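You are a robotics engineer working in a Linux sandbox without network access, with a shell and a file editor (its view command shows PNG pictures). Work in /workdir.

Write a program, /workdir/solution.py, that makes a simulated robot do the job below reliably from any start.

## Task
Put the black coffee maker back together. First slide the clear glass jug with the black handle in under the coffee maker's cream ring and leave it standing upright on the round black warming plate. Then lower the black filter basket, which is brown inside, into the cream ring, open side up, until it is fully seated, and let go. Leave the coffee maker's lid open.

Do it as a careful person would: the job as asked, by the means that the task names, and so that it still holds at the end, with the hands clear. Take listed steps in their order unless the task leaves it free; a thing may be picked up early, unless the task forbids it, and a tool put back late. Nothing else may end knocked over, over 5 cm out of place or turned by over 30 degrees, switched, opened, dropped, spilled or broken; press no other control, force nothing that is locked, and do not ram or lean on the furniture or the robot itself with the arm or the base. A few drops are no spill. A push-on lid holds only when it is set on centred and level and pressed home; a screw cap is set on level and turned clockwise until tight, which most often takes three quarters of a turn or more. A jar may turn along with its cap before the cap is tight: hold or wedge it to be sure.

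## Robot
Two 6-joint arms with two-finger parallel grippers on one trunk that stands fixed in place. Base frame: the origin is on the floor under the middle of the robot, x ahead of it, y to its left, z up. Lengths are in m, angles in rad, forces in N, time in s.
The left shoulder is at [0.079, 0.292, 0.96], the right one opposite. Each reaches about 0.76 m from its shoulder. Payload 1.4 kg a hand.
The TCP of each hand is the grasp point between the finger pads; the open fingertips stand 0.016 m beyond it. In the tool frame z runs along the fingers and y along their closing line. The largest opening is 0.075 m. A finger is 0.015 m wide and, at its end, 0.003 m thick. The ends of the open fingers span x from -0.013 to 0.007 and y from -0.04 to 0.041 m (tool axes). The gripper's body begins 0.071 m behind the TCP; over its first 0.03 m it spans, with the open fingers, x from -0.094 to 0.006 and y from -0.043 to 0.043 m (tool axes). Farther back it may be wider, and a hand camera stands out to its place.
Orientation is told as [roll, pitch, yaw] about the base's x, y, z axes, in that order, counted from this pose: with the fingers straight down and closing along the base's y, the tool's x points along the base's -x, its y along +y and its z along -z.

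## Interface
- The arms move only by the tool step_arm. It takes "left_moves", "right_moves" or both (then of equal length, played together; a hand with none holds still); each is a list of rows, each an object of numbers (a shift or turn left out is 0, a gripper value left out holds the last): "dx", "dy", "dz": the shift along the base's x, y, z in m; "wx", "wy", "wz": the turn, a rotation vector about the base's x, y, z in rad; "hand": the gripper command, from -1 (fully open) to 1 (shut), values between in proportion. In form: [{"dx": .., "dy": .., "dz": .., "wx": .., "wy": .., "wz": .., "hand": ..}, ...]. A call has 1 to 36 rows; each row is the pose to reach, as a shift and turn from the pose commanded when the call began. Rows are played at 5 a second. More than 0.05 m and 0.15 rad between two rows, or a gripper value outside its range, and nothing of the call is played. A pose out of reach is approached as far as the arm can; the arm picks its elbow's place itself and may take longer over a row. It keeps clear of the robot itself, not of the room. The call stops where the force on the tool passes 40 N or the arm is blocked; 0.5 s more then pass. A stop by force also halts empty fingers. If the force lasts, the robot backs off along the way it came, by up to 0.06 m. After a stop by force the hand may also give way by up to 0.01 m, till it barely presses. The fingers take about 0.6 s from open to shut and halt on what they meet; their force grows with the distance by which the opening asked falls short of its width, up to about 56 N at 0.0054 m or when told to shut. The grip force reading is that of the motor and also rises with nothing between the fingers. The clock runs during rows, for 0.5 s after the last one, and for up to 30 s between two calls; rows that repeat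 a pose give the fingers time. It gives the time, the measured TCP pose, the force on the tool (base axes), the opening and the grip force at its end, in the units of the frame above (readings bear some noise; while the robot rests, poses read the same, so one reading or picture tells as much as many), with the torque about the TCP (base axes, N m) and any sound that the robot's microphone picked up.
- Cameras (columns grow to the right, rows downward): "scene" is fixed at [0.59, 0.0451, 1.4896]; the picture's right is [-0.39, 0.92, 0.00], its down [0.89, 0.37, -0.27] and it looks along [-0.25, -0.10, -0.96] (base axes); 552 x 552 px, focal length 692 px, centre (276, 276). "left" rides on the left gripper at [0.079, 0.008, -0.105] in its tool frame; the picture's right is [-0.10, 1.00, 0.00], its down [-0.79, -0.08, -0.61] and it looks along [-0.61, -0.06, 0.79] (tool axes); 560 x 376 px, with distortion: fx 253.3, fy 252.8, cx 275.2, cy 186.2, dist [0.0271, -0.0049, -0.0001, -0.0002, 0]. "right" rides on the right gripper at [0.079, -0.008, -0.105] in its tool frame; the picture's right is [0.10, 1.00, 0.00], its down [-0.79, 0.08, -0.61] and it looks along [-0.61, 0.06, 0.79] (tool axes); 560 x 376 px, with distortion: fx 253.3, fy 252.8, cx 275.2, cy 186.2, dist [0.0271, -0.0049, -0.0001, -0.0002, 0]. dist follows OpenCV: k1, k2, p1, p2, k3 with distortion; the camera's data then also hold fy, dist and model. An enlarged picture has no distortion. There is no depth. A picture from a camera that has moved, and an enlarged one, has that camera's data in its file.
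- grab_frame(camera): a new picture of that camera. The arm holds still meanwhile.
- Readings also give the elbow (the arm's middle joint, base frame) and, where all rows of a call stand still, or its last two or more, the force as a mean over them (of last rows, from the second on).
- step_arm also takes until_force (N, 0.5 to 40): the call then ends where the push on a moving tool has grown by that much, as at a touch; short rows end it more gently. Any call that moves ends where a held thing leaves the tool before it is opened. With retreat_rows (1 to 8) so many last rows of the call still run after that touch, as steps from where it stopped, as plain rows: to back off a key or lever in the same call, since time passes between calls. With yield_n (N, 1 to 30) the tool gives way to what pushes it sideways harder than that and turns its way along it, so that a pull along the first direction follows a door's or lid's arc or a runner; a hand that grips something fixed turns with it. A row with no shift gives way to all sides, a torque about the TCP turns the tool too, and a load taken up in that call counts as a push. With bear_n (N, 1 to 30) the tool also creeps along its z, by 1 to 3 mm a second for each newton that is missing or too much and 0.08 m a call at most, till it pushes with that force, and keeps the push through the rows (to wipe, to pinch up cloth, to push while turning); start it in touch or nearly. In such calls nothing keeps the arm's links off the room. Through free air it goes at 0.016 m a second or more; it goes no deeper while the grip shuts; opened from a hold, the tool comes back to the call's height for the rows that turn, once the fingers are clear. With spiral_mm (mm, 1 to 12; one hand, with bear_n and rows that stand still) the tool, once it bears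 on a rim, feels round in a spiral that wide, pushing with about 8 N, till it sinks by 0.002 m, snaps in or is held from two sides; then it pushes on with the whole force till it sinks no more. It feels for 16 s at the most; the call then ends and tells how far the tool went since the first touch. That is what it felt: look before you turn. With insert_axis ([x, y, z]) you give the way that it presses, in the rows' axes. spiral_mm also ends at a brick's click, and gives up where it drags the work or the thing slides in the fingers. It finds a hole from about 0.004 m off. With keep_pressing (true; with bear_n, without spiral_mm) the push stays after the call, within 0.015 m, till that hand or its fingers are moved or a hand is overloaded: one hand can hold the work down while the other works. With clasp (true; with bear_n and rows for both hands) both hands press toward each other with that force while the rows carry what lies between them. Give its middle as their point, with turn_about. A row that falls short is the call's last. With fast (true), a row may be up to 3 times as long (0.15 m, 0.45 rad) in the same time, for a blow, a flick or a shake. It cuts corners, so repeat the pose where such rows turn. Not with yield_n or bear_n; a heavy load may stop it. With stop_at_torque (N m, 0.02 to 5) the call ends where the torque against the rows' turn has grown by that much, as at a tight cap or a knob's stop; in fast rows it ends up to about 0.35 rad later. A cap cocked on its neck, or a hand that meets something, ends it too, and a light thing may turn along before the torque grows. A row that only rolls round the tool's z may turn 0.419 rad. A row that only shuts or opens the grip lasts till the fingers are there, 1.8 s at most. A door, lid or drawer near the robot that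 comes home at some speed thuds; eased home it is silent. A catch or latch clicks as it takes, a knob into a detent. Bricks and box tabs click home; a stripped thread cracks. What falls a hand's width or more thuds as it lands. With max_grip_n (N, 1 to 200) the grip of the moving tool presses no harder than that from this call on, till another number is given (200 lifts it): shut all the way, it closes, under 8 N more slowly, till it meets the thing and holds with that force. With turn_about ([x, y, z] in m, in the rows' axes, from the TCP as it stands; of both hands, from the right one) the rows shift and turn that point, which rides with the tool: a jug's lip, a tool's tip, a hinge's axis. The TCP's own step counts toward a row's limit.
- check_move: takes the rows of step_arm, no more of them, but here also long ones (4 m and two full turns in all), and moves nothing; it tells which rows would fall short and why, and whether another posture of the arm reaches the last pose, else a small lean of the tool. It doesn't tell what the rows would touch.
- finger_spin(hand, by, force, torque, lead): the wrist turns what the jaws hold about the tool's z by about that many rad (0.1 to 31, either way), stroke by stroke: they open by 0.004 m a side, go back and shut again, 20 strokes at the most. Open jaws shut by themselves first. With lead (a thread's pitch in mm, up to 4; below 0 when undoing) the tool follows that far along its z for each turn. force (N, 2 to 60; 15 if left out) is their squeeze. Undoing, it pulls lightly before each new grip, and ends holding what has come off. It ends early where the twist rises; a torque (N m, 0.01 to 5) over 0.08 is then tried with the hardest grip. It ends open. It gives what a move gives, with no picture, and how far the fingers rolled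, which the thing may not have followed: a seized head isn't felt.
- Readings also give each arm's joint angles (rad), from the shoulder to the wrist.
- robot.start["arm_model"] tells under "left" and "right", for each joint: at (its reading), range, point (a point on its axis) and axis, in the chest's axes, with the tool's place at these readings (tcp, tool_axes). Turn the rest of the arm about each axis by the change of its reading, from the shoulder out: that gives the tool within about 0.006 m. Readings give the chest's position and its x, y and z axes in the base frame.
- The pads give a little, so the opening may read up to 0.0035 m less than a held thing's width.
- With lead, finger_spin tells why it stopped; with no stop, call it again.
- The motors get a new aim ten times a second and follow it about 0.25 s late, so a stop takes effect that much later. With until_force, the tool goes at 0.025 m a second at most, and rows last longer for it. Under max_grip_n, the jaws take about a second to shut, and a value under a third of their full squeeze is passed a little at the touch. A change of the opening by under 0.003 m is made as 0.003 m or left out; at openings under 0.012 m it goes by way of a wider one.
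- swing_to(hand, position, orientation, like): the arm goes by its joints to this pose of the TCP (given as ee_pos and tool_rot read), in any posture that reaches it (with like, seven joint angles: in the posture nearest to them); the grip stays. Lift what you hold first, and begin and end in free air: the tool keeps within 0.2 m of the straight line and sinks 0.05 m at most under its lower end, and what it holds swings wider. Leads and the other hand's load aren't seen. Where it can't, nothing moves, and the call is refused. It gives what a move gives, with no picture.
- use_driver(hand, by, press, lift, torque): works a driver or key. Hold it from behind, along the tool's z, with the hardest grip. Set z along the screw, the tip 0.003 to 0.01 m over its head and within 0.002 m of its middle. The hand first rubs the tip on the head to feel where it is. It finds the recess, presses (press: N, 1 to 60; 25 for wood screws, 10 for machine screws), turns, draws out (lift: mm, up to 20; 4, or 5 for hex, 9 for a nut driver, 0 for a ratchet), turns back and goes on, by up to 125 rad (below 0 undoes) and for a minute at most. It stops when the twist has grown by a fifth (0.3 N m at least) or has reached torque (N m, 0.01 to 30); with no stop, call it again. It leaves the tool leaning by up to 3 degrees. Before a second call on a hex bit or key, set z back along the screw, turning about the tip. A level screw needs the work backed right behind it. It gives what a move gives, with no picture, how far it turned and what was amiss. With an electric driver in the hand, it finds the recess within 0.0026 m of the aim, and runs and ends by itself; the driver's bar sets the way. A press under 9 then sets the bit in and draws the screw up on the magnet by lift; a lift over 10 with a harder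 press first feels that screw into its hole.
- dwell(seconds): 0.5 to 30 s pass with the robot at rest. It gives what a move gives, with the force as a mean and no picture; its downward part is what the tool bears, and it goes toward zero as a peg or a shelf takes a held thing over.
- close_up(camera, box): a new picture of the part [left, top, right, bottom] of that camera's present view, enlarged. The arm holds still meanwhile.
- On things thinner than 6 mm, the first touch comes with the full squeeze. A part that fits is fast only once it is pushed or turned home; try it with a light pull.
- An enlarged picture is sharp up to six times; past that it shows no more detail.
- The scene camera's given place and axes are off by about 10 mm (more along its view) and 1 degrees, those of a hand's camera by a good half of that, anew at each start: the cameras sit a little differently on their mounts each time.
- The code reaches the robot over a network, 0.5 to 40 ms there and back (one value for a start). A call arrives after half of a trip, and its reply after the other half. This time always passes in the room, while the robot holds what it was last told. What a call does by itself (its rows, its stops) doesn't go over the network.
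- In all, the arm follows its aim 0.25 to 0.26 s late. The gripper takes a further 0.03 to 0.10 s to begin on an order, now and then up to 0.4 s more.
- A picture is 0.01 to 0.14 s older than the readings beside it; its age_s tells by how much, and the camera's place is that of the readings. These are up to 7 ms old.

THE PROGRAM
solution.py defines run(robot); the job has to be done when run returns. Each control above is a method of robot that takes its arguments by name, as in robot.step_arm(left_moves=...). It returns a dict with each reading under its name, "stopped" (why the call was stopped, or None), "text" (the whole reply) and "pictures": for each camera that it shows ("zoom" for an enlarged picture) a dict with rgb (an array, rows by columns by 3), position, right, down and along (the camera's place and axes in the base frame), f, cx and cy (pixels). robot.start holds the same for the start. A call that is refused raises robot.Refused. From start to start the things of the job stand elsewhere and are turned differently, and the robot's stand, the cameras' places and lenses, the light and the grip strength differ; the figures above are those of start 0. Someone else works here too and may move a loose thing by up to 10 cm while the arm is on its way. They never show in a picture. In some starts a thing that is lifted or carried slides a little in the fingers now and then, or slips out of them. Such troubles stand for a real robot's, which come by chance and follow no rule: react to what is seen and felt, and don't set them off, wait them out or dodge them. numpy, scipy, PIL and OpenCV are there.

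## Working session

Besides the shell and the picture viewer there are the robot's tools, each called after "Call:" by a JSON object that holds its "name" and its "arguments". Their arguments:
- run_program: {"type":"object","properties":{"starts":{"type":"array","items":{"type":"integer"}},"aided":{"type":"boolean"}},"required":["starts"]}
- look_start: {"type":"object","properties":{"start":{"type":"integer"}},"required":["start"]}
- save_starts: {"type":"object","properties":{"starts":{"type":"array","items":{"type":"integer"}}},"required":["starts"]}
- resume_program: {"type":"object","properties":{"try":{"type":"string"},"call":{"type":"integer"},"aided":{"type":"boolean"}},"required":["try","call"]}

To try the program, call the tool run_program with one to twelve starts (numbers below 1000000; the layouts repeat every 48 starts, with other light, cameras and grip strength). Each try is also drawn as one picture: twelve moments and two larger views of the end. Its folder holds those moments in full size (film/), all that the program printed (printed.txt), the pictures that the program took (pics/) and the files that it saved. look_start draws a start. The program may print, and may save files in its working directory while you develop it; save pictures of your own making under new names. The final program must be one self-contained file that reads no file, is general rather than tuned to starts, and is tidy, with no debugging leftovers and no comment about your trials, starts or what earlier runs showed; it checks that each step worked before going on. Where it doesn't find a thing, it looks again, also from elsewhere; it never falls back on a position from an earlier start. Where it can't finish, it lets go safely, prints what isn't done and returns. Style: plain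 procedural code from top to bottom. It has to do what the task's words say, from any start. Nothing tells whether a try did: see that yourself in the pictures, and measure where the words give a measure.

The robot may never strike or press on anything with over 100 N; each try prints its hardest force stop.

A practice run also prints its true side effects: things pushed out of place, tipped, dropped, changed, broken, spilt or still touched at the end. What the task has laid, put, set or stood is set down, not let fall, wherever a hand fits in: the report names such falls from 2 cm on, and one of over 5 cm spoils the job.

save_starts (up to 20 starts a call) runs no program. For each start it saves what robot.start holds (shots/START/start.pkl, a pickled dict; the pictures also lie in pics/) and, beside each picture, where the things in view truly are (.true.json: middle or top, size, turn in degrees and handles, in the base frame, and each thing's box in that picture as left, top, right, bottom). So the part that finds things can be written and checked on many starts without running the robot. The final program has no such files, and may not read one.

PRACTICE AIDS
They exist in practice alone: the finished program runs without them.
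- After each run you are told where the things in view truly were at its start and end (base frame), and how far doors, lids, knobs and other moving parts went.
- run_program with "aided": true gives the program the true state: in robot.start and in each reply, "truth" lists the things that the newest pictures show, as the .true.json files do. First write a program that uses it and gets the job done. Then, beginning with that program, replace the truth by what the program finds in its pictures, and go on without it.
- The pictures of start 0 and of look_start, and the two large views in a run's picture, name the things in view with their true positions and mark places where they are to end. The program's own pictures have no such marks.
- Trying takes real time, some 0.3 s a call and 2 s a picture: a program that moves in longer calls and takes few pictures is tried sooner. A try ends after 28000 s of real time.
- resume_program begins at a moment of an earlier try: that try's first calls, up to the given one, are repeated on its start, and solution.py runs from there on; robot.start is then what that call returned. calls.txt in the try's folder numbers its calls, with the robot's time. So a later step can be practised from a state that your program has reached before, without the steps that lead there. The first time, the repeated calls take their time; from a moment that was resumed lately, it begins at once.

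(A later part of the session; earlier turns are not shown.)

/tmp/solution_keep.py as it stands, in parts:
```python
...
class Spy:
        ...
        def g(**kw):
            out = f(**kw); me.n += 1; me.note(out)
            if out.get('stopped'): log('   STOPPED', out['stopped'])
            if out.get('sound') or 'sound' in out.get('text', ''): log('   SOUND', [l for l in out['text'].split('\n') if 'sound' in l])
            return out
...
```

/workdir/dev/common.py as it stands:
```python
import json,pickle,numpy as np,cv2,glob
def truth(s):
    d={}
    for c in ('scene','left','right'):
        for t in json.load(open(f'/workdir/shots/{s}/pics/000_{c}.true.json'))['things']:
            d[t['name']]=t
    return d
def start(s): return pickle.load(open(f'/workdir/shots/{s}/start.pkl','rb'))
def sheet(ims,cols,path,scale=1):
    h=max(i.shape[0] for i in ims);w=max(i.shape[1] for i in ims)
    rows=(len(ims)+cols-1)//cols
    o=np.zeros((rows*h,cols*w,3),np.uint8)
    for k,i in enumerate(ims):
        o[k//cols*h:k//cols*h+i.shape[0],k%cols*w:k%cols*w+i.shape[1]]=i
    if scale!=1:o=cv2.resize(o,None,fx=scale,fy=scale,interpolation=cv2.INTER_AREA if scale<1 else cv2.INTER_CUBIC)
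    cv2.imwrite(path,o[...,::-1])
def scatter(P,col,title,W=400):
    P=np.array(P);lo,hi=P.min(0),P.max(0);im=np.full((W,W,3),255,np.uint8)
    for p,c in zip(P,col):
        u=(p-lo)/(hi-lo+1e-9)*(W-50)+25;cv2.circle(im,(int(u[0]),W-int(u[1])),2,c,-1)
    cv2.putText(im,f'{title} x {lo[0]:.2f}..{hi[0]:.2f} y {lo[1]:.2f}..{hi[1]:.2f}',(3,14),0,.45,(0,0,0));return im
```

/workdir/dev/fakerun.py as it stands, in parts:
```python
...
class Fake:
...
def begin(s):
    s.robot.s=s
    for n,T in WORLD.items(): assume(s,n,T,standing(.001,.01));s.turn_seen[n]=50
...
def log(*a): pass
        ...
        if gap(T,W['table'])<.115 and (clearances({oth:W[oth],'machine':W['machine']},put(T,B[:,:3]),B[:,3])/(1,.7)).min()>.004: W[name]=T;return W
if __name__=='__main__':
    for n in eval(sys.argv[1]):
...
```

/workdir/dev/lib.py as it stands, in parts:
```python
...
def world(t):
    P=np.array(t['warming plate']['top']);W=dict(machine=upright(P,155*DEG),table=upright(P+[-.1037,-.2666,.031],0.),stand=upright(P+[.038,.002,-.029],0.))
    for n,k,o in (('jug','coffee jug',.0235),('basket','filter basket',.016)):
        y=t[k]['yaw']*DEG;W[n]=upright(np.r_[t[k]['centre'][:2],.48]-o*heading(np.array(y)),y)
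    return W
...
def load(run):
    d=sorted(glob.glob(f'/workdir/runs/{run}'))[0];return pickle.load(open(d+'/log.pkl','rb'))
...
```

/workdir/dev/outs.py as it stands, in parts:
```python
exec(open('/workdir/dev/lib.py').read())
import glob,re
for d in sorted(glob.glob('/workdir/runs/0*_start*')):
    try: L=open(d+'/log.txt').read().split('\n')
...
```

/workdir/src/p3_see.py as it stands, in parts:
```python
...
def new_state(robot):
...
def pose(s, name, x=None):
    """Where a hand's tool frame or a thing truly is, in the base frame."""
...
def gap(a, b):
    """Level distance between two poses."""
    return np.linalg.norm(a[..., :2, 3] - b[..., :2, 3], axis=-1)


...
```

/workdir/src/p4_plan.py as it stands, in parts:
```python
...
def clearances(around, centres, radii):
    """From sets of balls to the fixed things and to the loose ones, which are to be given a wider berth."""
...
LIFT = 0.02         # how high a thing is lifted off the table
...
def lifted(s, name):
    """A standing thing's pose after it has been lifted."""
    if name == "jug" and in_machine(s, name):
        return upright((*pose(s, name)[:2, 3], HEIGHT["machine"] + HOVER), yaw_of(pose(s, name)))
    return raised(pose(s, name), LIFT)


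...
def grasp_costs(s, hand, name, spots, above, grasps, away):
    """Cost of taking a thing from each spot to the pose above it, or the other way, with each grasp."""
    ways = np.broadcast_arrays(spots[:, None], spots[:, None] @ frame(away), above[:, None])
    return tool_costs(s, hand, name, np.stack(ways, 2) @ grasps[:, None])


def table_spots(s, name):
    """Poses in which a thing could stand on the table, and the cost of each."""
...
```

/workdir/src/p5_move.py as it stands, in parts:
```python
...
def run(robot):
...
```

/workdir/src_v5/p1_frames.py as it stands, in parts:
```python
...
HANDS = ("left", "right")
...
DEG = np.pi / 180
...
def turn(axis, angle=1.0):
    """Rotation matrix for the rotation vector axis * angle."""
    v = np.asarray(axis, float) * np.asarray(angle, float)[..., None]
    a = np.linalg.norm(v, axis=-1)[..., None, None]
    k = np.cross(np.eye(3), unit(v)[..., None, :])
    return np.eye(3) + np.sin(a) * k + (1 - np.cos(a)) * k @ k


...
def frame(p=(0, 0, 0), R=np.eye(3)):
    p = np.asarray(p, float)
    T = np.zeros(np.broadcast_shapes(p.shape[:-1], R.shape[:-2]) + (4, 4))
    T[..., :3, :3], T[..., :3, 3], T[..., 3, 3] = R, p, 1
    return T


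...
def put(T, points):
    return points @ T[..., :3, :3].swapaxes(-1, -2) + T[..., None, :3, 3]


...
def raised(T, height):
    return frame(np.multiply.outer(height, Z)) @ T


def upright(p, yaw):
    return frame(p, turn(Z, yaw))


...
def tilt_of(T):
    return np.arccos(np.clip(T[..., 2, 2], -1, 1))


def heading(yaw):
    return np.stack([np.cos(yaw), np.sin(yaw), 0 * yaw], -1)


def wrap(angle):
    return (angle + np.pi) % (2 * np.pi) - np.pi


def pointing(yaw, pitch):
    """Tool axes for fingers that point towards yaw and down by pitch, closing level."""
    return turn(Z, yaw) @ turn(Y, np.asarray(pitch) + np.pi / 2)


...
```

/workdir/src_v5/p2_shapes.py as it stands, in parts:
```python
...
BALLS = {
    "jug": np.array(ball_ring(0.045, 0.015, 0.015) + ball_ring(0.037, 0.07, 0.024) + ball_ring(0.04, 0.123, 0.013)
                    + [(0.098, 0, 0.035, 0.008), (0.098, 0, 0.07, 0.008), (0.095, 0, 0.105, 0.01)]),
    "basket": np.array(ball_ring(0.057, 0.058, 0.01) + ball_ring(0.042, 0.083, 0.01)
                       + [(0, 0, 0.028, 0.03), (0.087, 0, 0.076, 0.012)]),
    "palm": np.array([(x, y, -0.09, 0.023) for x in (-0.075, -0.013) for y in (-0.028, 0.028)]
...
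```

```bash
cd /workdir; head -c 5000 runs/026_start52/log.txt; echo ......; grep -n "PLAN\|Setback" runs/026_start28/log.txt; cat dev/debug.py
```

```text
L0 c0 l F- b0.78/125/16 j0.67/104/52 M[ 3 -4]-0 J[ 1 -2 0]-1 t0/0 B[ 3 -3 0]1 t0/0
L1 c0 r F0.87/623/-3 b0.86/158/16 j0.74/147/2 M[ 5 -3]-5 J[ 1 -2 0]-1 t0/0 B[3 0 0]-0 t0/0
  m r9 [1 0 0] 0.4 F [-3 -1  2] w 0.075 
L2 c2 r F0.77/396/16 b0.80/107/3 j0.78/154/25 M[ 4 -2]-4 J[ 1 -1 0]-1 t0/0 B[ 1 -1 0]-0 t0/0
  m l16 [-1  0 -1] 0.1 F [ 0 -1  2] w 0.075 
L3 c4 l F0.77/422/5 b0.77/127/14 j0.66/35/33 M[ 3 -2]-2 J[ 3 -4 0]-1 t0/0 B[ 2 -2 0]1 t0/0
PLAN basket 4.3 left #10 az90 p62 [ 0.359 -0.169] 90
  m r23 [-1  1  0] 0.4 F [ 4  1 -1] w 0.075 
L4 c6 r F0.80/468/52 b0.91/176/7 j0.77/100/18 M[ 3 -2]-1 J[ 2 -1 0]-0 t0/0 B[2 0 0]-1 t0/0
  m l22 [ 0 -1 -1] 0.2 F [-2  2  1] w 0.044 
L5 c8 l F0.82/92/0 b0.19/-129/-14 j0.74/103/-1 M[ 3 -2]-1 J[ 2 -5 0]-1 t0/0 B[16 75 6]5 t0/39
Setback: the basket is not seen where it was
  m r14 [ 1 -2  2] 0.5 F [3 1 0] w 0.075 
L6 c10 r F0.82/321/58 b0.23/-109/-3 j0.77/147/7 M[ 3 -2]-1 J[ 2 -1 0]-1 t0/0 B[37 71 6]23 t0/55
  m l21 [-1 -2 -3] 0.7 F [ 2  0 -2] w 0.075 
L7 c12 l F0.75/382/47 b0.22/-130/-12 j0.85/68/46 M[ 3 -2]-0 J[ 2 -4 1]-1 t0/0 B[37 71 6]23 t0/55
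  m r5 [0 1 1] 0.1 F [-4 -2  2] w 0.075 
L8 c14 r F0.87/303/52 b0.25/-106/-4 j0.75/117/6 M[ 3 -2]-0 J[ 1 -2 1]1 t0/0 B[37 71 6]23 t0/55
  m l3 [0 0 1] 0.7 F [-3 -1  1] w 0.075 
L9 c16 l F0.74/359/55 b0.23/-124/-1 j0.73/44/30 M[ 3 -2]-0 J[ 4 -4 1]1 t0/0 B[37 71 6]23 t0/55
  m r20 [ 0  1 -2] 0.4 F [ 1  0 -2] w 0.075 
L10 c18 r F0.81/334/74 b0.11/-103/-15 j0.78/161/35 M[ 3 -2]-0 J[ 1 -1 0]0 t0/0 B[37 71 6]23 t0/55
  m l20 [ 1 -2  1] 0.3 F [ 4 -1 -2] w 0.075 
L11 c20 l F0.71/255/-8 b0.08/-69/-16 j0.73/72/57 M[ 3 -2]-0 J[1 0 0]0 t0/0 B[37 71 6]23 t0/55
  m r14 [-1  0 -1] 0.2 F [ 4  2 -2] w 0.075 
L12 c22 r F0.84/336/42 b0.29/-66/-10 j0.71/105/-11 M[ 3 -2]-0 J[0 0 0]3 t0/0 B[37 71 6]23 t0/55
  m l19 [0 1 1] 0.3 F [ 3 -1 -2] w 0.075 
L13 c24 l F0.75/378/54 b0.27/-108/3 j0.60/23/8 M[ 3 -2]-0 J[0 0 0]3 t0/0 B[37 71 6]23 t0/55
  m r6 [1 0 2] 0.4 F [-1 -1  0] w 0.075 
L14 c26 r F0.80/433/56 b0.31/-60/-5 j0.83/180/26 M[ 3 -2]-0 J[ 2 -1 0]-1 t0/0 B[37 71 6]23 t0/55
  m l2 [0 0 1] 0.2 F [-1  1  2] w 0.075 
L15 c28 l F0.75/376/48 b0.30/-95/0 j0.64/37/11 M[ 3 -2]-0 J[ 1 -4 0]-1 t0/0 B[37 71 6]23 t0/55
  m r11 [1 0 2] 0.4 F [1 1 0] w 0.075 
L16 c30 r F0.86/308/52 b0.25/-105/-7 j0.73/108/6 M[ 3 -2]-0 J[ 1 -2 0]1 t0/0 B[37 71 6]23 t0/55
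  m l3 [0 1 1] 0.3 F [-4 -1  2] w 0.075 
L17 c32 l F0.72/319/29 b0.31/-89/-2 j0.87/57/48 M[ 3 -2]-0 J[ 2 -4 0]0 t0/0 B[37 71 6]23 t0/55
  m r20 [ 0  0 -1] 0.3 F [ 4  1 -3] w 0.075 
L18 c34 r F0.81/335/61 b0.42/-17/-11 j0.79/169/40 M[ 3 -2]-0 J[ 1 -1 0]0 t0/0 B[37 71 6]23 t0/55
  m l20 [-1  0 -1] 0.2 F [ 1  0 -2] w 0.075 
L19 c36 l F0.70/249/-12 b- j0.71/64/57 M[ 3 -2]-0 J[ 2 -1 0]0 t0/0 B[37 71 6]23 t0/55
  m r14 [-2  0 -1] 0.6 F [ 3  1 -1] w 0.075 
L20 c38 r F0.82/327/44 b0.32/-58/-10 j0.75/133/11 M[ 3 -2]-0 J[ 2 -2 0]-1 t0/0 B[37 71 6]23 t0/55
  m l19 [-3  1 -1] 0.3 F [ 1 -1 -2] w 0.075 
L21 c40 l F0.76/401/43 b0.29/-100/-5 j0.67/38/27 M[ 3 -2]-0 J[ 2 -5 0]-1 t0/0 B[37 71 6]23 t0/55
  m r6 [ 0 -2  1] 0.4 F [1 0 0] w 0.075 
L22 c42 r F0.80/438/58 b0.31/-61/-5 j0.81/162/23 M[ 3 -2]-0 J[ 2 -1 0]-1 t0/0 B[37 71 6]23 t0/55
  m l2 [-2  0  0] 0.3 F [ 1  0 -2] w 0.075 
L23 c44 l F0.77/407/42 b0.32/-84/-0 j0.68/44/23 M[ 3 -2]-0 J[ 2 -5 0]-1 t0/0 B[37 71 6]23 t0/55
  m r11 [1 1 2] 0.1 F [-1  0  1] w 0.075 
L24 c46 r F0.85/293/48 b0.29/-87/-7 j0.74/113/5 M[ 3 -2]-0 J[ 1 -2 0]1 t0/0 B[37 71 6]23 t0/55
  m l3 [ 2 -1  3] 0.6 F [-3  0  2] w 0.075 
L25 c48 l F0.72/318/27 b0.29/-98/-8 j0.80/54/46 M[ 3 -2]-0 J[ 4 -4 0]0 t0/0 B[37 71 6]23 t0/55
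  m r20 [ 0  0 -1] 0.3 F [ 1  0 -1] w 0.075 
L26 c50 r F0.82/337/68 b0.43/-15/-15 j0.78/163/33 M[ 3 -2]-0 J[ 2 -1 0]0 t0/0 B[37 71 6]23 t0/55
  m l20 [ 0  0 -3] 0.5 F [ 3 -1 -2] w 0.075 
L27 c52 l F0.71/251/-2 b- j0.75/74/55 M[ 3 -2]-0 J[ 2 -1 0]0 t0/0 B[37 71 6]23 t0/55
  m r14 [-1  0 -1] 0.3 F [ 2  2 -1] w 0.075 
L28 c54 r F0.81/311/32 b0.19/-95/-16 j0.78/142/7 M[ 3 -2]-0 J[ 2 -1 0]-1 t0/0 B[37 71 6]23 t0/55
  m l19 [ 0  0 -1] 0.4 F [ 3 -1 -2] w 0.075 
L29 c56 l F0.74/372/40 b0.32/-86/-12 j0.67/38/17 M[ 3 -2]-0 J[ 2 -5 0]-1 t0/0 B[37 71 6]23 t0/55
......
7:PLAN basket 4.8 left #43 az-90 p62 [ 0.35  -0.136] 120
44:PLAN jug 4.9 right #26 az120 p72 [ 0.507 -0.1  ] 135
78:PLAN jug 0.8 left #4 az0 p30 home
91:Setback: the jug is not seen in the fingers
95:PLAN jug 1.5 left #4 az0 p30 home
99:Setback: stopped in row 5 (left hand): the held thing left the tool; the commanded pose is now the measured one
105:PLAN jug 0.9 left #5 az0 p30 home
129:Setback: the jug cannot be set down as it is held now
134:PLAN jug 1.7 left #5 az0 p30 home
168:PLAN basket 0.4 left #4 az60 p62 home
175:Setback: the basket is not seen where it was


# ---- development hooks
import pickle, time, copy
DEBUG = 1
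REC = []; MOVES = []; TRUTH = {}
LOG = open('log.txt', 'w')
def log(*a, **k): print(*a, file=LOG, flush=True)
def show(r): return '-' if r is None else f'{r.share:.2f}/{r.surplus:.0f}/{r.turn:.0f}'
class Spy:
    def __init__(me, robot): me.r = robot; me.start = robot.start; me.n = 0; me.note(robot.start)
    def note(me, out):
        for t in out.get('truth') or []: TRUTH[t['name']] = t
    def __getattr__(me, k):
        f = getattr(me.r, k)
        if k == 'Refused': return f
        def g(**kw):
            out = f(**kw); me.n += 1; me.note(out)
            if out.get('stopped'): log('   STOPPED', out['stopped'])
            if out.get('sound') or 'sound' in out.get('text', ''): log('   SOUND', [l for l in out['text'].split('\n') if 'sound' in l])
            return out
        return g
def begin(s):
    s.robot = Spy(s.robot); s.shown = {}; s.t0 = time.time()
def record(s, hand, picture):
    p = dict(picture); p['rgb'] = cv2.imencode('.png', p['rgb'])[1]
    st = {k: copy.deepcopy(v) for k, v in vars(s).items() if k not in ('robot', 'read')}
    st['read'] = {k: v for k, v in s.read.items() if k not in ('pictures', 'text', 'truth')}
    REC.append(dict(hand=hand, picture=p, state=st, truth=dict(TRUTH)))
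def errors(s, truth):
    out = ''
    if 'warming plate' in truth and 'machine' in s.base:
        P = np.array(truth['warming plate']['top']); M = pose(s, 'machine'); off = M[:3, 3] - P
        out += f' M{(off*1e3).round().astype(int)[:2]}{wrap(yaw_of(M)-155*DEG)/DEG:.0f}'
        for n, k, c in (('jug', 'coffee jug', (.0235, 0, .0675)), ('basket', 'filter basket', (.016, 0, .046))):
            if k in truth and n in s.base:
                t = truth[k]; T = pose(s, n); e = put(T, np.array([c]))[0] - t['centre']
                out += f' {n[0].upper()}{"h" if s.parent[n] else ""}{(e*1e3).round().astype(int)}{wrap(yaw_of(T)-t["yaw"]*DEG)/DEG:.0f} t{tilt_of(T)/DEG:.0f}/{t["tilt"]}'
    return ' '.join(out.split())
def report(s, view, fixed):
    log(f'L{len(REC)-1} c{getattr(s.robot,"n",0)} {view.hand[0]} F{show(fixed)} b{show(s.shown["basket"])} j{show(s.shown["jug"])}', errors(s, TRUTH), flush=True)
def moved(s, hand, q, n):
    a = tool_pose(s.arm[hand], q); b = tool_pose(s.arm[hand], readings(s, hand))
    MOVES.append((hand, q, readings(s, hand), n, held(s, hand)))
    log(f'  m {hand[0]}{n}', ((b-a)[:3, 3]*1e3).round().astype(int), f'{apart(a,b)[1]/DEG:.1f}', 'F', np.round(s.read[hand+'_wrist_force']).astype(int), 'w', opening(s, hand), true_offset(s, hand))
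def true_offset(s, hand):
    if 'warming plate' not in TRUTH: return ''
    P = np.array(TRUTH['warming plate']['top'])
    for n, k, c, z in (('jug', 'coffee jug', .0235, .0675), ('basket', 'filter basket', .016, .046 + .1545)):
        if k in TRUTH and np.linalg.norm(pose(s, hand)[:2, 3] - P[:2]) < .16:
            t = TRUTH[k]; e = np.array(t['centre']) - c * heading(np.array(t['yaw'] * DEG)) - P - z * Z
            if np.linalg.norm(e) < .04 and (held(s, hand) in (n, None)) and (n == 'basket' or pose(s, hand)[2, 3] < .6): return f"{n[0]}{(e*1e3).round().astype(int)} t{t['tilt']}"
    return ''
def planned(s, name, cost, hand, number, spot):
    if number is None: return
    T = GRASPS[name][0][number]
    log(f'PLAN {name} {cost:.1f} {hand} #{number} az{np.degrees(np.arctan2(T[1,3],T[0,3])):.0f} p{np.degrees(np.arcsin(-T[2,2])):.0f}', 'home' if spot is None else f'{spot[:2,3].round(3)} {yaw_of(spot)/DEG:.0f}')
def no_route(s, hand, way, left, other, up):
    log('   NOROUTE', hand, 'load' if up is not None else 'empty', other is not None, 'from', way[0,:3,3].round(2), (left[0]*1e3).clip(None,99).astype(int), 'to', way[-1,:3,3].round(2), (left[-1]*1e3).clip(None,99).astype(int), 'min', (left.min(0)*1e3).clip(None,99).astype(int), left.argmin(0))
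job = run
def run(robot):
    t = time.time(); c = time.process_time()
    try: job(robot)
    finally:
        pickle.dump((REC, MOVES), open('log.pkl', 'wb'))
        print(f'real {time.time()-t:.0f} cpu {time.process_time()-c:.0f}')
```

View /workdir/runs/026_start52/film.png

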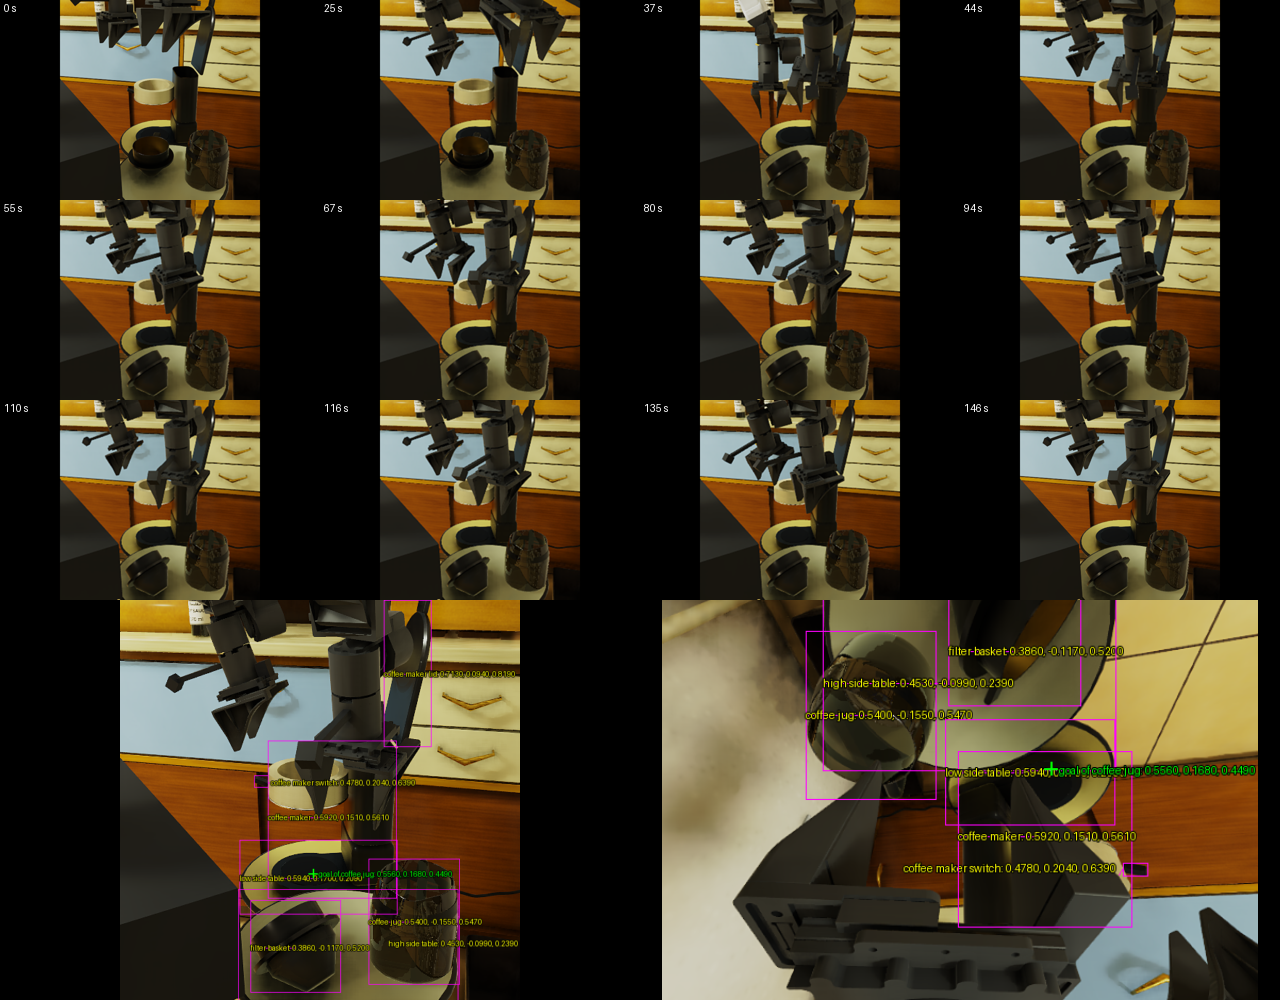

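```bash
cd /workdir; cat dev/lying.py; sed -n 166,180p runs/026_start28/log.txt; cat > /tmp/disp.py <<'E'
exec(open('/workdir/dev/lib.py').read())
import re
for d in sorted(glob.glob('/workdir/runs/0*_start*')):
    if int(d.split('/')[-1][:3])<15: continue
    try: L=open(d+'/log.txt').read()
    except: continue
    if not re.search('basket is not (seen )?where',L): continue
    R,M=load(d.split('/')[-1]);prev=None
    for i,r in enumerate(R):
        t=r['truth'].get('filter basket')
        if not t: continue
        st=r['state']
        if prev and not st['parent'].get('basket') and not R[i-1]['state']['parent'].get('basket') and np.linalg.norm(np.subtract(t['centre'],prev['centre']))>.012 and t['centre'][2]<.56:
            s=SimpleNamespace(**st);dv=np.subtract(t['centre'],prev['centre'])
            print(d[-11:],i,'moved',(dv*100).round(1),'dir-yaw',round(wrap(np.arctan2(dv[1],dv[0])-prev['yaw']*DEG)/DEG),'yaw',prev['yaw'],t['yaw'],'tilt',t['tilt'],'hand dz',[round(pose(s,h)[2,3]-.572,3) for h in HANDS])
        prev=t
E
python /tmp/disp.py
```

```text
import sys
exec(open('/workdir/dev/fakerun.py').read().split("if __name__")[0])
def lying_layout(n):
    W=world(truth(n%36));g=np.random.default_rng(n);name=LOOSE[n%2];oth=LOOSE[1-n%2]
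    if name=='basket' and n%4==0: W['jug']=W['machine']@upright((0,0,0),50*DEG*g.choice([-1,1]))
    while True:
        R=turn(Z,g.uniform(0,7))@turn(Y,(54 if name=='basket' else 90)*DEG)@turn(Z,g.uniform(0,7))
        c=W['table'][:3,3]+heading(np.array(g.uniform(0,7)))*.11*g.uniform()**.5
        p=c-R@(0,0,.05);p[2]=.48+(.021 if name=='basket' else .059);T=frame(p,R);B=BALLS[name]
        if (put(T,B[:,:3])[:,2]-B[:,3]).min()>.472 and clearances({oth:W[oth],'machine':W['machine']},put(T,B[:,:3]),B[:,3]).min()>.003: W[name]=T;return W,name
for n in eval(sys.argv[1]):
    WORLD,name=lying_layout(n);t=time.time();r=Fake(n%36);T=WORLD[name];print(n,name[0],f'{np.degrees(np.arctan2(T[1,2],T[0,2])):.0f}',end=' ');run(r);print('   ',f'{time.time()-t:.0f}s calls {r.n} rows {r.rows}',flush=True)
  m l20 [0 2 1] 0.4 F [-1  0 -3] w 0.0749 
L64 c164 l F0.77/406/53 b0.86/170/11 j0.74/78/11 M[ 5 -1]1 J[5 0 0]2 t0/0 B[10 -4 1]0 t0/0
PLAN basket 0.4 left #4 az60 p62 home
  m r16 [-3 -2  2] 0.9 F [ 3  1 -2] w 0.0746 
L65 c166 r F0.77/302/116 b0.87/167/9 j0.74/73/0 M[5 0]1 J[ 2 -3 0]4 t0/0 B[11 -4 0]-0 t0/0
  m l17 [ 2 -2  3] 0.2 F [-2  3  2] w 0.0442 
L66 c168 l F0.73/49/0 b0.93/186/13 j- M[5 0]1 J[ 2 -3 0]4 t0/0 B[10 -4 1]1 t0/0
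  m l6 [0 1 0] 0.2 F [-3  5  4] w 0.0442 
L67 c170 l F0.10/-42/0 b0.21/-106/-1 j- M[5 0]1 J[ 2 -3 0]4 t0/0 B[-70 -17 0]5 t0/17
Setback: the basket is not seen where it was
  m r17 [1 1 4] 0.5 F [-8 -5  2] w 0.0746 
L68 c172 r F0.76/279/17 b0.23/-47/-1 j0.51/3/0 M[5 0]1 J[ 2 -3 0]4 t0/0 B[-47 -33 9]11 t0/42
  m l20 [-2 -2  0] 0.4 F [-3 -1  2] w 0.0749 
L69 c174 l F0.77/416/57 b0.28/-105/-6 j0.72/71/9 M[ 5 -1]1 J[5 1 0]2 t0/0 B[-47 -34 9]11 t0/42
  m r12 [-3 -1 -2] 0.5 F [ 4  1 -2] w 0.0746 
/015_start9 20 moved [-1.3 -0.7  0. ] dir-yaw 156 yaw 52.0 63.0 tilt 0 hand dz [np.float64(-0.028), np.float64(0.136)]
019_start26 44 moved [-1.1 -7.5  0. ] dir-yaw 125 yaw 137.0 139.0 tilt 0 hand dz [np.float64(0.048), np.float64(0.195)]
020_start29 41 moved [-5.3 -6.5  0. ] dir-yaw 98 yaw 133.0 137.0 tilt 0 hand dz [np.float64(0.045), np.float64(0.223)]
020_start51 38 moved [ 1.2 -4.6  0.1] dir-yaw 153 yaw 132.0 131.0 tilt 1 hand dz [np.float64(0.046), np.float64(0.145)]
021_start19 37 moved [-3.3 -4.4  0. ] dir-yaw 8 yaw -135.0 -135.0 tilt 0 hand dz [np.float64(0.048), np.float64(0.094)]
021_start31 35 moved [-1.5  0.4 -0.4] dir-yaw -62 yaw -133.0 -159.0 tilt 34 hand dz [np.float64(0.011), np.float64(0.289)]
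021_start31 36 moved [-0.8  2.5 -0.9] dir-yaw -93 yaw -159.0 -154.0 tilt 56 hand dz [np.float64(0.051), np.float64(0.289)]
021_start31 87 moved [-1.  -1.7  0. ] dir-yaw 34 yaw -154.0 -157.0 tilt 55 hand dz [np.float64(0.033), np.float64(0.135)]
/021_start8 38 moved [-4.6 -3.2  0. ] dir-yaw -10 yaw -135.0 -135.0 tilt 0 hand dz [np.float64(0.047), np.float64(0.088)]
025_start57 38 moved [ 7.2 -5.9  1.9] dir-yaw -91 yaw 52.0 7.0 tilt 127 hand dz [np.float64(0.047), np.float64(0.114)]
025_start57 39 moved [ 3.2 -7.1 -2.5] dir-yaw -73 yaw 7.0 36.0 tilt 55 hand dz [np.float64(0.047), np.float64(0.175)]
026_start19 6 moved [-5.1 -6.6  0. ] dir-yaw 7 yaw -135.0 -134.0 tilt 0 hand dz [np.float64(0.047), np.float64(0.267)]
026_start28 67 moved [8.  1.3 0.1] dir-yaw -115 yaw 124.0 120.0 tilt 17 hand dz [np.float64(0.046), np.float64(0.16)]
026_start28 68 moved [-2.3  1.6 -0.9] dir-yaw 25 yaw 120.0 114.0 tilt 42 hand dz [np.float64(0.047), np.float64(0.16)]
026_start52 5 moved [-1.4 -7.5 -0.6] dir-yaw -148 yaw 47.0 41.0 tilt 39 hand dz [np.float64(0.074), np.float64(0.302)]
026_start52 6 moved [-2.1  0.4  0. ] dir-yaw 128 yaw 41.0 23.0 tilt 55 hand dz [np.float64(0.073), np.float64(0.172)]
```

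```bash
cd /workdir; cat > dev/lying2.py <<'E'
import sys
exec(open('/workdir/dev/fakerun.py').read().split("if __name__")[0])
def lying_layout(n):
    W=world(truth(n%36));g=np.random.default_rng(n)
    if n%2==0: W['jug']=W['machine']@upright((0,0,0),50*DEG*g.choice([-1,1]))
    while True:
        roll=g.uniform(-np.pi,np.pi);tilt=np.interp(abs(roll),[0,.3,.6],[42,45,55])
        R=turn(Z,g.uniform(0,7))@turn(Y,tilt*DEG)@turn(Z,roll)
        c=W['table'][:3,3]+heading(np.array(g.uniform(0,7)))*.11*g.uniform()**.5
        p=c-R@(0,0,.05);p[2]=.48+.021*np.sin(tilt*DEG)+.001;T=frame(p,R);B=BALLS['basket']
        if clearances({k:W[k] for k in ('jug','machine')},put(T,B[:,:3]),B[:,3]).min()>.003: W['basket']=T;return W
if __name__=='__main__':
  for n in eval(sys.argv[1]):
    WORLD=lying_layout(n);t=time.time();r=Fake(n%36);T=WORLD['basket'];print(n,f'dir{np.degrees(np.arctan2(T[1,2],T[0,2])):.0f} t{tilt_of(T)/DEG:.0f}',end=' ');run(r);print('   ',f'{time.time()-t:.0f}s calls {r.n} rows {r.rows}',flush=True)
E
cat > /tmp/l.py <<'E'
import sys
exec(open('/workdir/dev/lying2.py').read().split("if __name__")[0])
rows=[(frame(0.05*heading(a*DEG)+0.083*Z,pointing((a+side)*DEG,p*DEG)),.055*Z,a,side,p) for a in np.arange(45,316,15) for side in (-90,90) for p in (34,48,62,76,90,104,118,132)]
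G,A,az,side,P=[np.array(c) for c in zip(*rows)]
for n in eval(sys.argv[1]):
    WORLD=lying_layout(n);r=Fake(n%36);s=new_state(r);begin(s);T=WORLD['basket']
    spots,stand=table_spots(s,'basket');k=np.argsort(stand+5*gap(spots,T))[:400:2];spots=spots[k];stand=stand[k]
    out=[]
    tot=np.full(len(G),np.inf);tk=tot.copy()
    for h in HANDS:
        take=grasp_costs(s,h,'basket',T[None],lifted(s,'basket')[None],G,A)[0];k=np.isfinite(take);tk=np.minimum(tk,take)
        if k.any():
            there=grasp_costs(s,h,'basket',spots,raised(spots,LIFT),G[k],A[k]).min(0);tot[k]=np.minimum(tot[k],take[k]+there)
    std=(az%30==0)&(P>40)&(P<80)
    print(n,f'dir{np.degrees(np.arctan2(T[1,2],T[0,2])):.0f} t{tilt_of(T)/DEG:.0f}',((T-WORLD['table'])[:2,3]*100).round(),'take',np.isfinite(tk).sum(),'std %.1f'%tot[std].min(),'az30 %.1f'%tot[(az%30==0)&(P>40)].min(),'az30<120 %.1f'%tot[(az%30==0)&(P>40)&(P<110)].min(),'all %.1f'%tot.min(),[(int(az[i]),int(side[i]),int(P[i])) for i in np.argsort(tot)[:3]],flush=True)
E
export OMP_NUM_THREADS=1; (python /tmp/l.py "range(0,30)" > /tmp/a.txt 2>&1 & python /tmp/l.py "range(30,60)" > /tmp/b.txt 2>&1; wait); cat /tmp/a.txt /tmp/b.txt
```

```text
Traceback (most recent call last):
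  File "/tmp/l.py", line 2, in <module>
    exec(open('/workdir/dev/lying2.py').read().split("if __name__")[0])
    ~~~~^^^^^^^^^^^^^^^^^^^^^^^^^^^^^^^^^^^^^^^^^^^^^^^^^^^^^^^^^^^^^^^
  File "<string>", line 2
    exec(open('/workdir/dev/fakerun.py').read().split("
                                                      ^
SyntaxError: unterminated string literal (detected at line 2)
Traceback (most recent call last):
  File "/tmp/l.py", line 2, in <module>
    exec(open('/workdir/dev/lying2.py').read().split("if __name__")[0])
    ~~~~^^^^^^^^^^^^^^^^^^^^^^^^^^^^^^^^^^^^^^^^^^^^^^^^^^^^^^^^^^^^^^^
  File "<string>", line 2
    exec(open('/workdir/dev/fakerun.py').read().split("
                                                      ^
SyntaxError: unterminated string literal (detected at line 2)
```

```bash
cd /workdir; sed -i '2s/.*/exec(open("\/workdir\/dev\/lying2.py").read().split("\\nif __name__")[0])/' /tmp/l.py
export OMP_NUM_THREADS=1; (python /tmp/l.py "range(0,30)" > /tmp/a.txt 2>&1 & python /tmp/l.py "range(30,60)" > /tmp/b.txt 2>&1; wait); cat /tmp/a.txt /tmp/b.txt
```

```text
0 dir16 t55 [ 6. -0.] take 0 std inf az30 inf az30<120 inf all inf [(45, -90, 34), (45, -90, 48), (45, -90, 62)]
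1 dir21 t43 [3. 8.] take 0 std inf az30 inf az30<120 inf all inf [(45, -90, 34), (45, -90, 48), (45, -90, 62)]
2 dir-33 t55 [3. 7.] take 0 std inf az30 inf az30<120 inf all inf [(45, -90, 34), (45, -90, 48), (45, -90, 62)]
3 dir174 t55 [-0. -1.] take 74 std 0.0 az30 0.0 az30<120 0.0 all 0.0 [(315, 90, 132), (315, 90, 118), (315, 90, 104)]
4 dir32 t43 [4. 3.] take 2 std inf az30 inf az30<120 inf all 0.3 [(195, 90, 34), (210, 90, 34), (300, 90, 34)]
5 dir31 t49 [ 7. -2.] take 0 std inf az30 inf az30<120 inf all inf [(45, -90, 34), (45, -90, 48), (45, -90, 62)]
6 dir148 t55 [-6.  3.] take 50 std 0.0 az30 0.0 az30<120 0.0 all 0.0 [(315, 90, 48), (315, 90, 34), (315, -90, 132)]
7 dir-172 t55 [1. 5.] take 71 std 0.0 az30 0.0 az30<120 0.0 all 0.0 [(45, -90, 34), (45, -90, 48), (75, 90, 104)]
8 dir128 t55 [ 10. -10.] take 78 std 0.0 az30 0.0 az30<120 0.0 all 0.0 [(315, 90, 104), (315, 90, 90), (315, 90, 76)]
9 dir175 t55 [ 1. -1.] take 59 std 0.3 az30 0.0 az30<120 0.0 all 0.0 [(45, -90, 90), (90, -90, 104), (90, -90, 118)]
10 dir-28 t55 [0. 9.] take 3 std inf az30 inf az30<120 inf all 0.0 [(270, -90, 34), (255, -90, 34), (285, -90, 34)]
11 dir-111 t55 [-5.  8.] take 49 std 0.0 az30 0.0 az30<120 0.0 all 0.0 [(75, -90, 132), (90, -90, 118), (105, -90, 90)]
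12 dir76 t55 [1. 2.] take 2 std inf az30 0.8 az30<120 inf all 0.5 [(45, -90, 132), (60, -90, 132), (300, 90, 34)]
13 dir20 t55 [-4. -2.] take 0 std inf az30 inf az30<120 inf all inf [(45, -90, 34), (45, -90, 48), (45, -90, 62)]
14 dir-78 t55 [8. 2.] take 8 std 0.0 az30 0.0 az30<120 0.0 all 0.0 [(210, -90, 34), (195, -90, 34), (225, -90, 34)]
15 dir-33 t55 [-5.  4.] take 0 std inf az30 inf az30<120 inf all inf [(45, -90, 34), (45, -90, 48), (45, -90, 62)]
16 dir38 t50 [-10.   3.] take 32 std 0.0 az30 0.0 az30<120 0.0 all 0.0 [(255, 90, 34), (270, 90, 34), (225, 90, 48)]
17 dir6 t55 [-6.  8.] take 0 std inf az30 inf az30<120 inf all inf [(45, -90, 34), (45, -90, 48), (45, -90, 62)]
18 dir113 t55 [11.  2.] take 9 std 1.4 az30 1.4 az30<120 1.4 all 0.2 [(90, 90, 34), (105, 90, 34), (120, 90, 34)]
19 dir11 t52 [-5.  2.] take 0 std inf az30 inf az30<120 inf all inf [(45, -90, 34), (45, -90, 48), (45, -90, 62)]
20 dir49 t44 [-8. -6.] take 53 std 0.0 az30 0.0 az30<120 0.0 all 0.0 [(90, -90, 48), (90, -90, 34), (90, 90, 132)]
21 dir33 t55 [-7. -2.] take 7 std 0.1 az30 0.1 az30<120 0.1 all 0.0 [(150, 90, 34), (150, 90, 48), (135, 90, 48)]
22 dir36 t55 [ -4. -10.] take 9 std inf az30 inf az30<120 inf all 0.0 [(315, 90, 34), (210, -90, 34), (225, -90, 34)]
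23 dir-18 t55 [-3.  6.] take 2 std inf az30 inf az30<120 inf all 0.3 [(75, -90, 34), (90, -90, 34), (300, 90, 34)]
24 dir-129 t55 [-5. -0.] take 55 std 0.2 az30 0.0 az30<120 0.0 all 0.0 [(270, -90, 132), (270, -90, 118), (225, -90, 104)]
25 dir0 t55 [-4.  7.] take 0 std inf az30 inf az30<120 inf all inf [(45, -90, 34), (45, -90, 48), (45, -90, 62)]
26 dir27 t55 [ -1. -11.] take 5 std inf az30 inf az30<120 inf all 0.0 [(195, -90, 34), (180, -90, 34), (210, -90, 34)]
27 dir126 t55 [7. 1.] take 49 std 0.0 az30 0.0 az30<120 0.0 all 0.0 [(90, 90, 48), (90, 90, 62), (90, 90, 76)]
28 dir-53 t55 [-0.  4.] take 16 std 0.0 az30 0.0 az30<120 0.0 all 0.0 [(45, -90, 34), (135, 90, 48), (135, 90, 34)]
29 dir96 t55 [  7. -10.] take 3 std inf az30 inf az30<120 inf all 0.0 [(60, 90, 34), (45, 90, 34), (45, 90, 48)]
30 dir37 t50 [ -8. -11.] take 20 std 0.2 az30 0.2 az30<120 0.2 all 0.0 [(270, 90, 34), (255, 90, 34), (195, 90, 34)]
31 dir16 t55 [0. 0.] take 0 std inf az30 inf az30<120 inf all inf [(45, -90, 34), (45, -90, 48), (45, -90, 62)]
32 dir151 t50 [-2.  5.] take 87 std 0.0 az30 0.0 az30<120 0.0 all 0.0 [(75, 90, 118), (75, 90, 104), (90, 90, 104)]
33 dir-153 t55 [3. 4.] take 14 std inf az30 0.1 az30<120 1.1 all 0.0 [(285, 90, 132), (45, -90, 118), (45, -90, 132)]
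34 dir97 t55 [ -1. -12.] take 79 std 0.0 az30 0.0 az30<120 0.0 all 0.0 [(315, 90, 90), (315, 90, 104), (45, -90, 118)]
35 dir0 t55 [-15.  -0.] take 11 std 0.3 az30 0.3 az30<120 0.3 all 0.1 [(240, -90, 34), (225, -90, 34), (255, -90, 34)]
36 dir-2 t55 [-13.   3.] take 16 std 0.3 az30 0.3 az30<120 0.3 all 0.0 [(315, 90, 34), (180, -90, 34), (285, 90, 34)]
37 dir-95 t55 [8. 8.] take 23 std 0.5 az30 0.2 az30<120 0.5 all 0.1 [(45, 90, 132), (45, 90, 118), (45, -90, 34)]
38 dir-71 t55 [-4. -6.] take 3 std inf az30 inf az30<120 inf all 0.3 [(195, -90, 34), (210, -90, 34), (180, -90, 34)]
39 dir-144 t42 [6. 7.] take 103 std 0.0 az30 0.0 az30<120 0.0 all 0.0 [(255, -90, 104), (270, -90, 104), (270, -90, 90)]
40 dir18 t55 [4. 2.] take 0 std inf az30 inf az30<120 inf all inf [(45, -90, 34), (45, -90, 48), (45, -90, 62)]
41 dir-52 t55 [ 4. 11.] take 5 std inf az30 0.6 az30<120 inf all 0.1 [(120, 90, 34), (105, -90, 132), (135, 90, 34)]
42 dir-16 t48 [-3. -2.] take 13 std 0.4 az30 0.4 az30<120 0.4 all 0.0 [(315, 90, 34), (270, 90, 34), (150, -90, 34)]
43 dir-179 t52 [13.  4.] take 57 std 0.0 az30 0.0 az30<120 0.0 all 0.0 [(315, -90, 104), (315, -90, 90), (270, -90, 104)]
44 dir163 t55 [8. 1.] take 122 std 0.0 az30 0.0 az30<120 0.0 all 0.0 [(315, 90, 90), (315, 90, 76), (315, 90, 62)]
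45 dir-148 t55 [10.  6.] take 73 std 0.0 az30 0.0 az30<120 0.0 all 0.0 [(75, -90, 34), (75, 90, 132), (90, -90, 34)]
46 dir109 t55 [ -2. -14.] take 106 std 0.0 az30 0.0 az30<120 0.0 all 0.0 [(315, 90, 90), (315, 90, 76), (45, -90, 132)]
47 dir129 t55 [4. 7.] take 48 std 0.0 az30 0.0 az30<120 0.0 all 0.0 [(315, 90, 104), (315, 90, 90), (315, 90, 76)]
48 dir-154 t55 [ 5. -7.] take 73 std 0.1 az30 0.0 az30<120 0.0 all 0.0 [(75, 90, 104), (75, 90, 118), (75, 90, 132)]
49 dir-122 t55 [-6.  7.] take 26 std inf az30 0.0 az30<120 0.0 all 0.0 [(315, -90, 132), (315, -90, 118), (300, -90, 132)]
50 dir-140 t55 [8. 5.] take 78 std 0.0 az30 0.0 az30<120 0.0 all 0.0 [(45, -90, 34), (45, -90, 48), (45, -90, 62)]
51 dir123 t55 [1. 2.] take 87 std 0.0 az30 0.0 az30<120 0.0 all 0.0 [(315, 90, 118), (315, 90, 104), (315, 90, 90)]
52 dir-152 t51 [12.  2.] take 119 std 0.0 az30 0.0 az30<120 0.0 all 0.0 [(75, 90, 90), (75, 90, 104), (75, 90, 118)]
53 dir-72 t55 [-9. 12.] take 8 std inf az30 2.4 az30<120 inf all 0.5 [(315, 90, 132), (75, -90, 132), (285, 90, 132)]
54 dir32 t43 [-5. -4.] take 15 std inf az30 inf az30<120 inf all 0.0 [(90, -90, 34), (105, -90, 34), (255, 90, 34)]
55 dir-11 t55 [-4.  6.] take 0 std inf az30 inf az30<120 inf all inf [(45, -90, 34), (45, -90, 48), (45, -90, 62)]
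56 dir33 t55 [ -1. -10.] take 0 std inf az30 inf az30<120 inf all inf [(45, -90, 34), (45, -90, 48), (45, -90, 62)]
57 dir63 t55 [-11.  -2.] take 98 std 0.0 az30 0.0 az30<120 0.0 all 0.0 [(255, 90, 48), (255, 90, 62), (255, -90, 132)]
58 dir97 t55 [2. 6.] take 29 std 0.4 az30 0.0 az30<120 0.0 all 0.0 [(315, 90, 132), (315, 90, 118), (315, 90, 104)]
59 dir-29 t53 [1. 7.] take 1 std inf az30 inf az30<120 inf all 0.4 [(105, -90, 34), (300, 90, 34), (300, 90, 48)]
```

```bash
cd /workdir; python - <<'E'
t=open('/tmp/l.py').read()
import re
t=re.sub(r'(?m)^rows=.*$','''rows=[(frame(0.05*heading(a*DEG)+0.083*Z,pointing((a+side)*DEG,p*DEG)),-.055*pointing((a+side)*DEG,p*DEG)[:,2],a,side,p) for a in np.arange(45,316,15) for side in (-90,90) for p in (26,34,48,62,76,90)]''',t)
t=re.sub(r"(?m)^    std=.*\n.*$","""    print(n,f'dir{np.degrees(np.arctan2(T[1,2],T[0,2])):.0f} t{tilt_of(T)/DEG:.0f}',((T-WORLD['table'])[:2,3]*100).round(),np.round([tot[m].min() for m in ((az%30==0)&(P>40)&(P<80),(az%30==0)&(P>30)&(P<80),(az%30==0)&(P>30),P>30,P>0)],1),[(int(az[i]),int(side[i]),int(P[i])) for i in np.argsort(tot)[:2]],flush=True)""",t)
open('/tmp/l.py','w').write(t)
E
export OMP_NUM_THREADS=1; (python /tmp/l.py "range(0,50)" > /tmp/a.txt 2>&1 & python /tmp/l.py "range(50,100)" > /tmp/b.txt 2>&1; wait); cat /tmp/a.txt /tmp/b.txt | grep inf; cat /tmp/a.txt /tmp/b.txt | wc -l
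```

```text
0 dir16 t55 [ 6. -0.] [inf inf inf inf inf] [(45, -90, 26), (45, -90, 34)]
1 dir21 t43 [3. 8.] [inf 0.3 0.3 0.1 0. ] [(225, 90, 26), (210, 90, 26)]
2 dir-33 t55 [3. 7.] [inf inf inf inf 0.1] [(240, -90, 26), (225, -90, 26)]
4 dir32 t43 [4. 3.] [inf 0.2 0.2 0.1 0. ] [(210, 90, 26), (195, 90, 26)]
5 dir31 t49 [ 7. -2.] [inf inf inf inf inf] [(45, -90, 26), (45, -90, 34)]
10 dir-28 t55 [0. 9.] [inf  0.  0.  0.  0.] [(255, -90, 34), (285, -90, 34)]
13 dir20 t55 [-4. -2.] [inf 0.3 0.3 0.3 0. ] [(255, -90, 26), (240, -90, 26)]
15 dir-33 t55 [-5.  4.] [inf inf inf inf inf] [(45, -90, 26), (45, -90, 34)]
17 dir6 t55 [-6.  8.] [inf inf inf inf inf] [(45, -90, 26), (45, -90, 34)]
19 dir11 t52 [-5.  2.] [inf inf inf inf 0.2] [(150, -90, 26), (105, -90, 26)]
23 dir-18 t55 [-3.  6.] [inf 0.2 0.2 0.1 0. ] [(60, -90, 26), (75, -90, 34)]
25 dir0 t55 [-4.  7.] [inf inf inf inf inf] [(45, -90, 26), (45, -90, 34)]
26 dir27 t55 [ -1. -11.] [inf  0.  0.  0.  0.] [(180, -90, 26), (180, -90, 34)]
29 dir96 t55 [  7. -10.] [inf  0.  0.  0.  0.] [(60, 90, 26), (60, 90, 34)]
31 dir16 t55 [0. 0.] [inf inf inf inf inf] [(45, -90, 26), (45, -90, 34)]
33 dir-153 t55 [3. 4.] [inf 0.1 0.1 0.1 0. ] [(270, -90, 26), (45, 90, 26)]
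40 dir18 t55 [4. 2.] [inf inf inf inf inf] [(45, -90, 26), (45, -90, 34)]
41 dir-52 t55 [ 4. 11.] [inf 0.1 0.1 0.1 0.1] [(315, -90, 26), (120, 90, 34)]
49 dir-122 t55 [-6.  7.] [inf 0.4 0.4 0.  0. ] [(315, 90, 26), (315, 90, 34)]
53 dir-72 t55 [-9. 12.] [inf 0.9 0.9 0.9 0.7] [(285, -90, 26), (300, -90, 26)]
55 dir-11 t55 [-4.  6.] [inf inf inf inf inf] [(45, -90, 26), (45, -90, 34)]
56 dir33 t55 [ -1. -10.] [inf inf inf inf inf] [(45, -90, 26), (45, -90, 34)]
59 dir-29 t53 [1. 7.] [inf 0.4 0.4 0.3 0. ] [(90, -90, 26), (105, -90, 34)]
60 dir22 t55 [4. 5.] [inf inf inf inf inf] [(45, -90, 26), (45, -90, 34)]
61 dir40 t49 [5. 5.] [inf inf inf inf 0.5] [(240, 90, 26), (45, -90, 26)]
65 dir-166 t55 [11.  1.] [inf inf inf inf inf] [(45, -90, 26), (45, -90, 34)]
66 dir29 t55 [-6. -9.] [inf 0.2 0.2 0.2 0. ] [(45, -90, 26), (165, 90, 26)]
69 dir-149 t52 [13. -0.] [inf inf inf inf inf] [(45, -90, 26), (45, -90, 34)]
72 dir93 t55 [7. 3.] [inf 0.6 0.6 0.5 0. ] [(255, -90, 26), (45, 90, 26)]
75 dir-59 t55 [8. 6.] [inf inf inf inf inf] [(45, -90, 26), (45, -90, 34)]
78 dir-152 t55 [10. -1.] [inf inf  0.  0.  0.] [(45, -90, 90), (60, -90, 90)]
89 dir1 t45 [ 2. -7.] [inf inf inf inf inf] [(45, -90, 26), (45, -90, 34)]
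91 dir3 t55 [-8.  9.] [inf 0.2 0.2 0.  0. ] [(105, 90, 26), (120, 90, 26)]
95 dir6 t45 [-4.  6.] [inf  0.  0.  0.  0.] [(105, -90, 26), (105, -90, 34)]
96 dir-140 t55 [-5.  0.] [inf inf inf 0.1 0. ] [(45, -90, 26), (195, 90, 26)]
97 dir-23 t54 [6. 6.] [inf inf inf inf inf] [(45, -90, 26), (45, -90, 34)]
100
```

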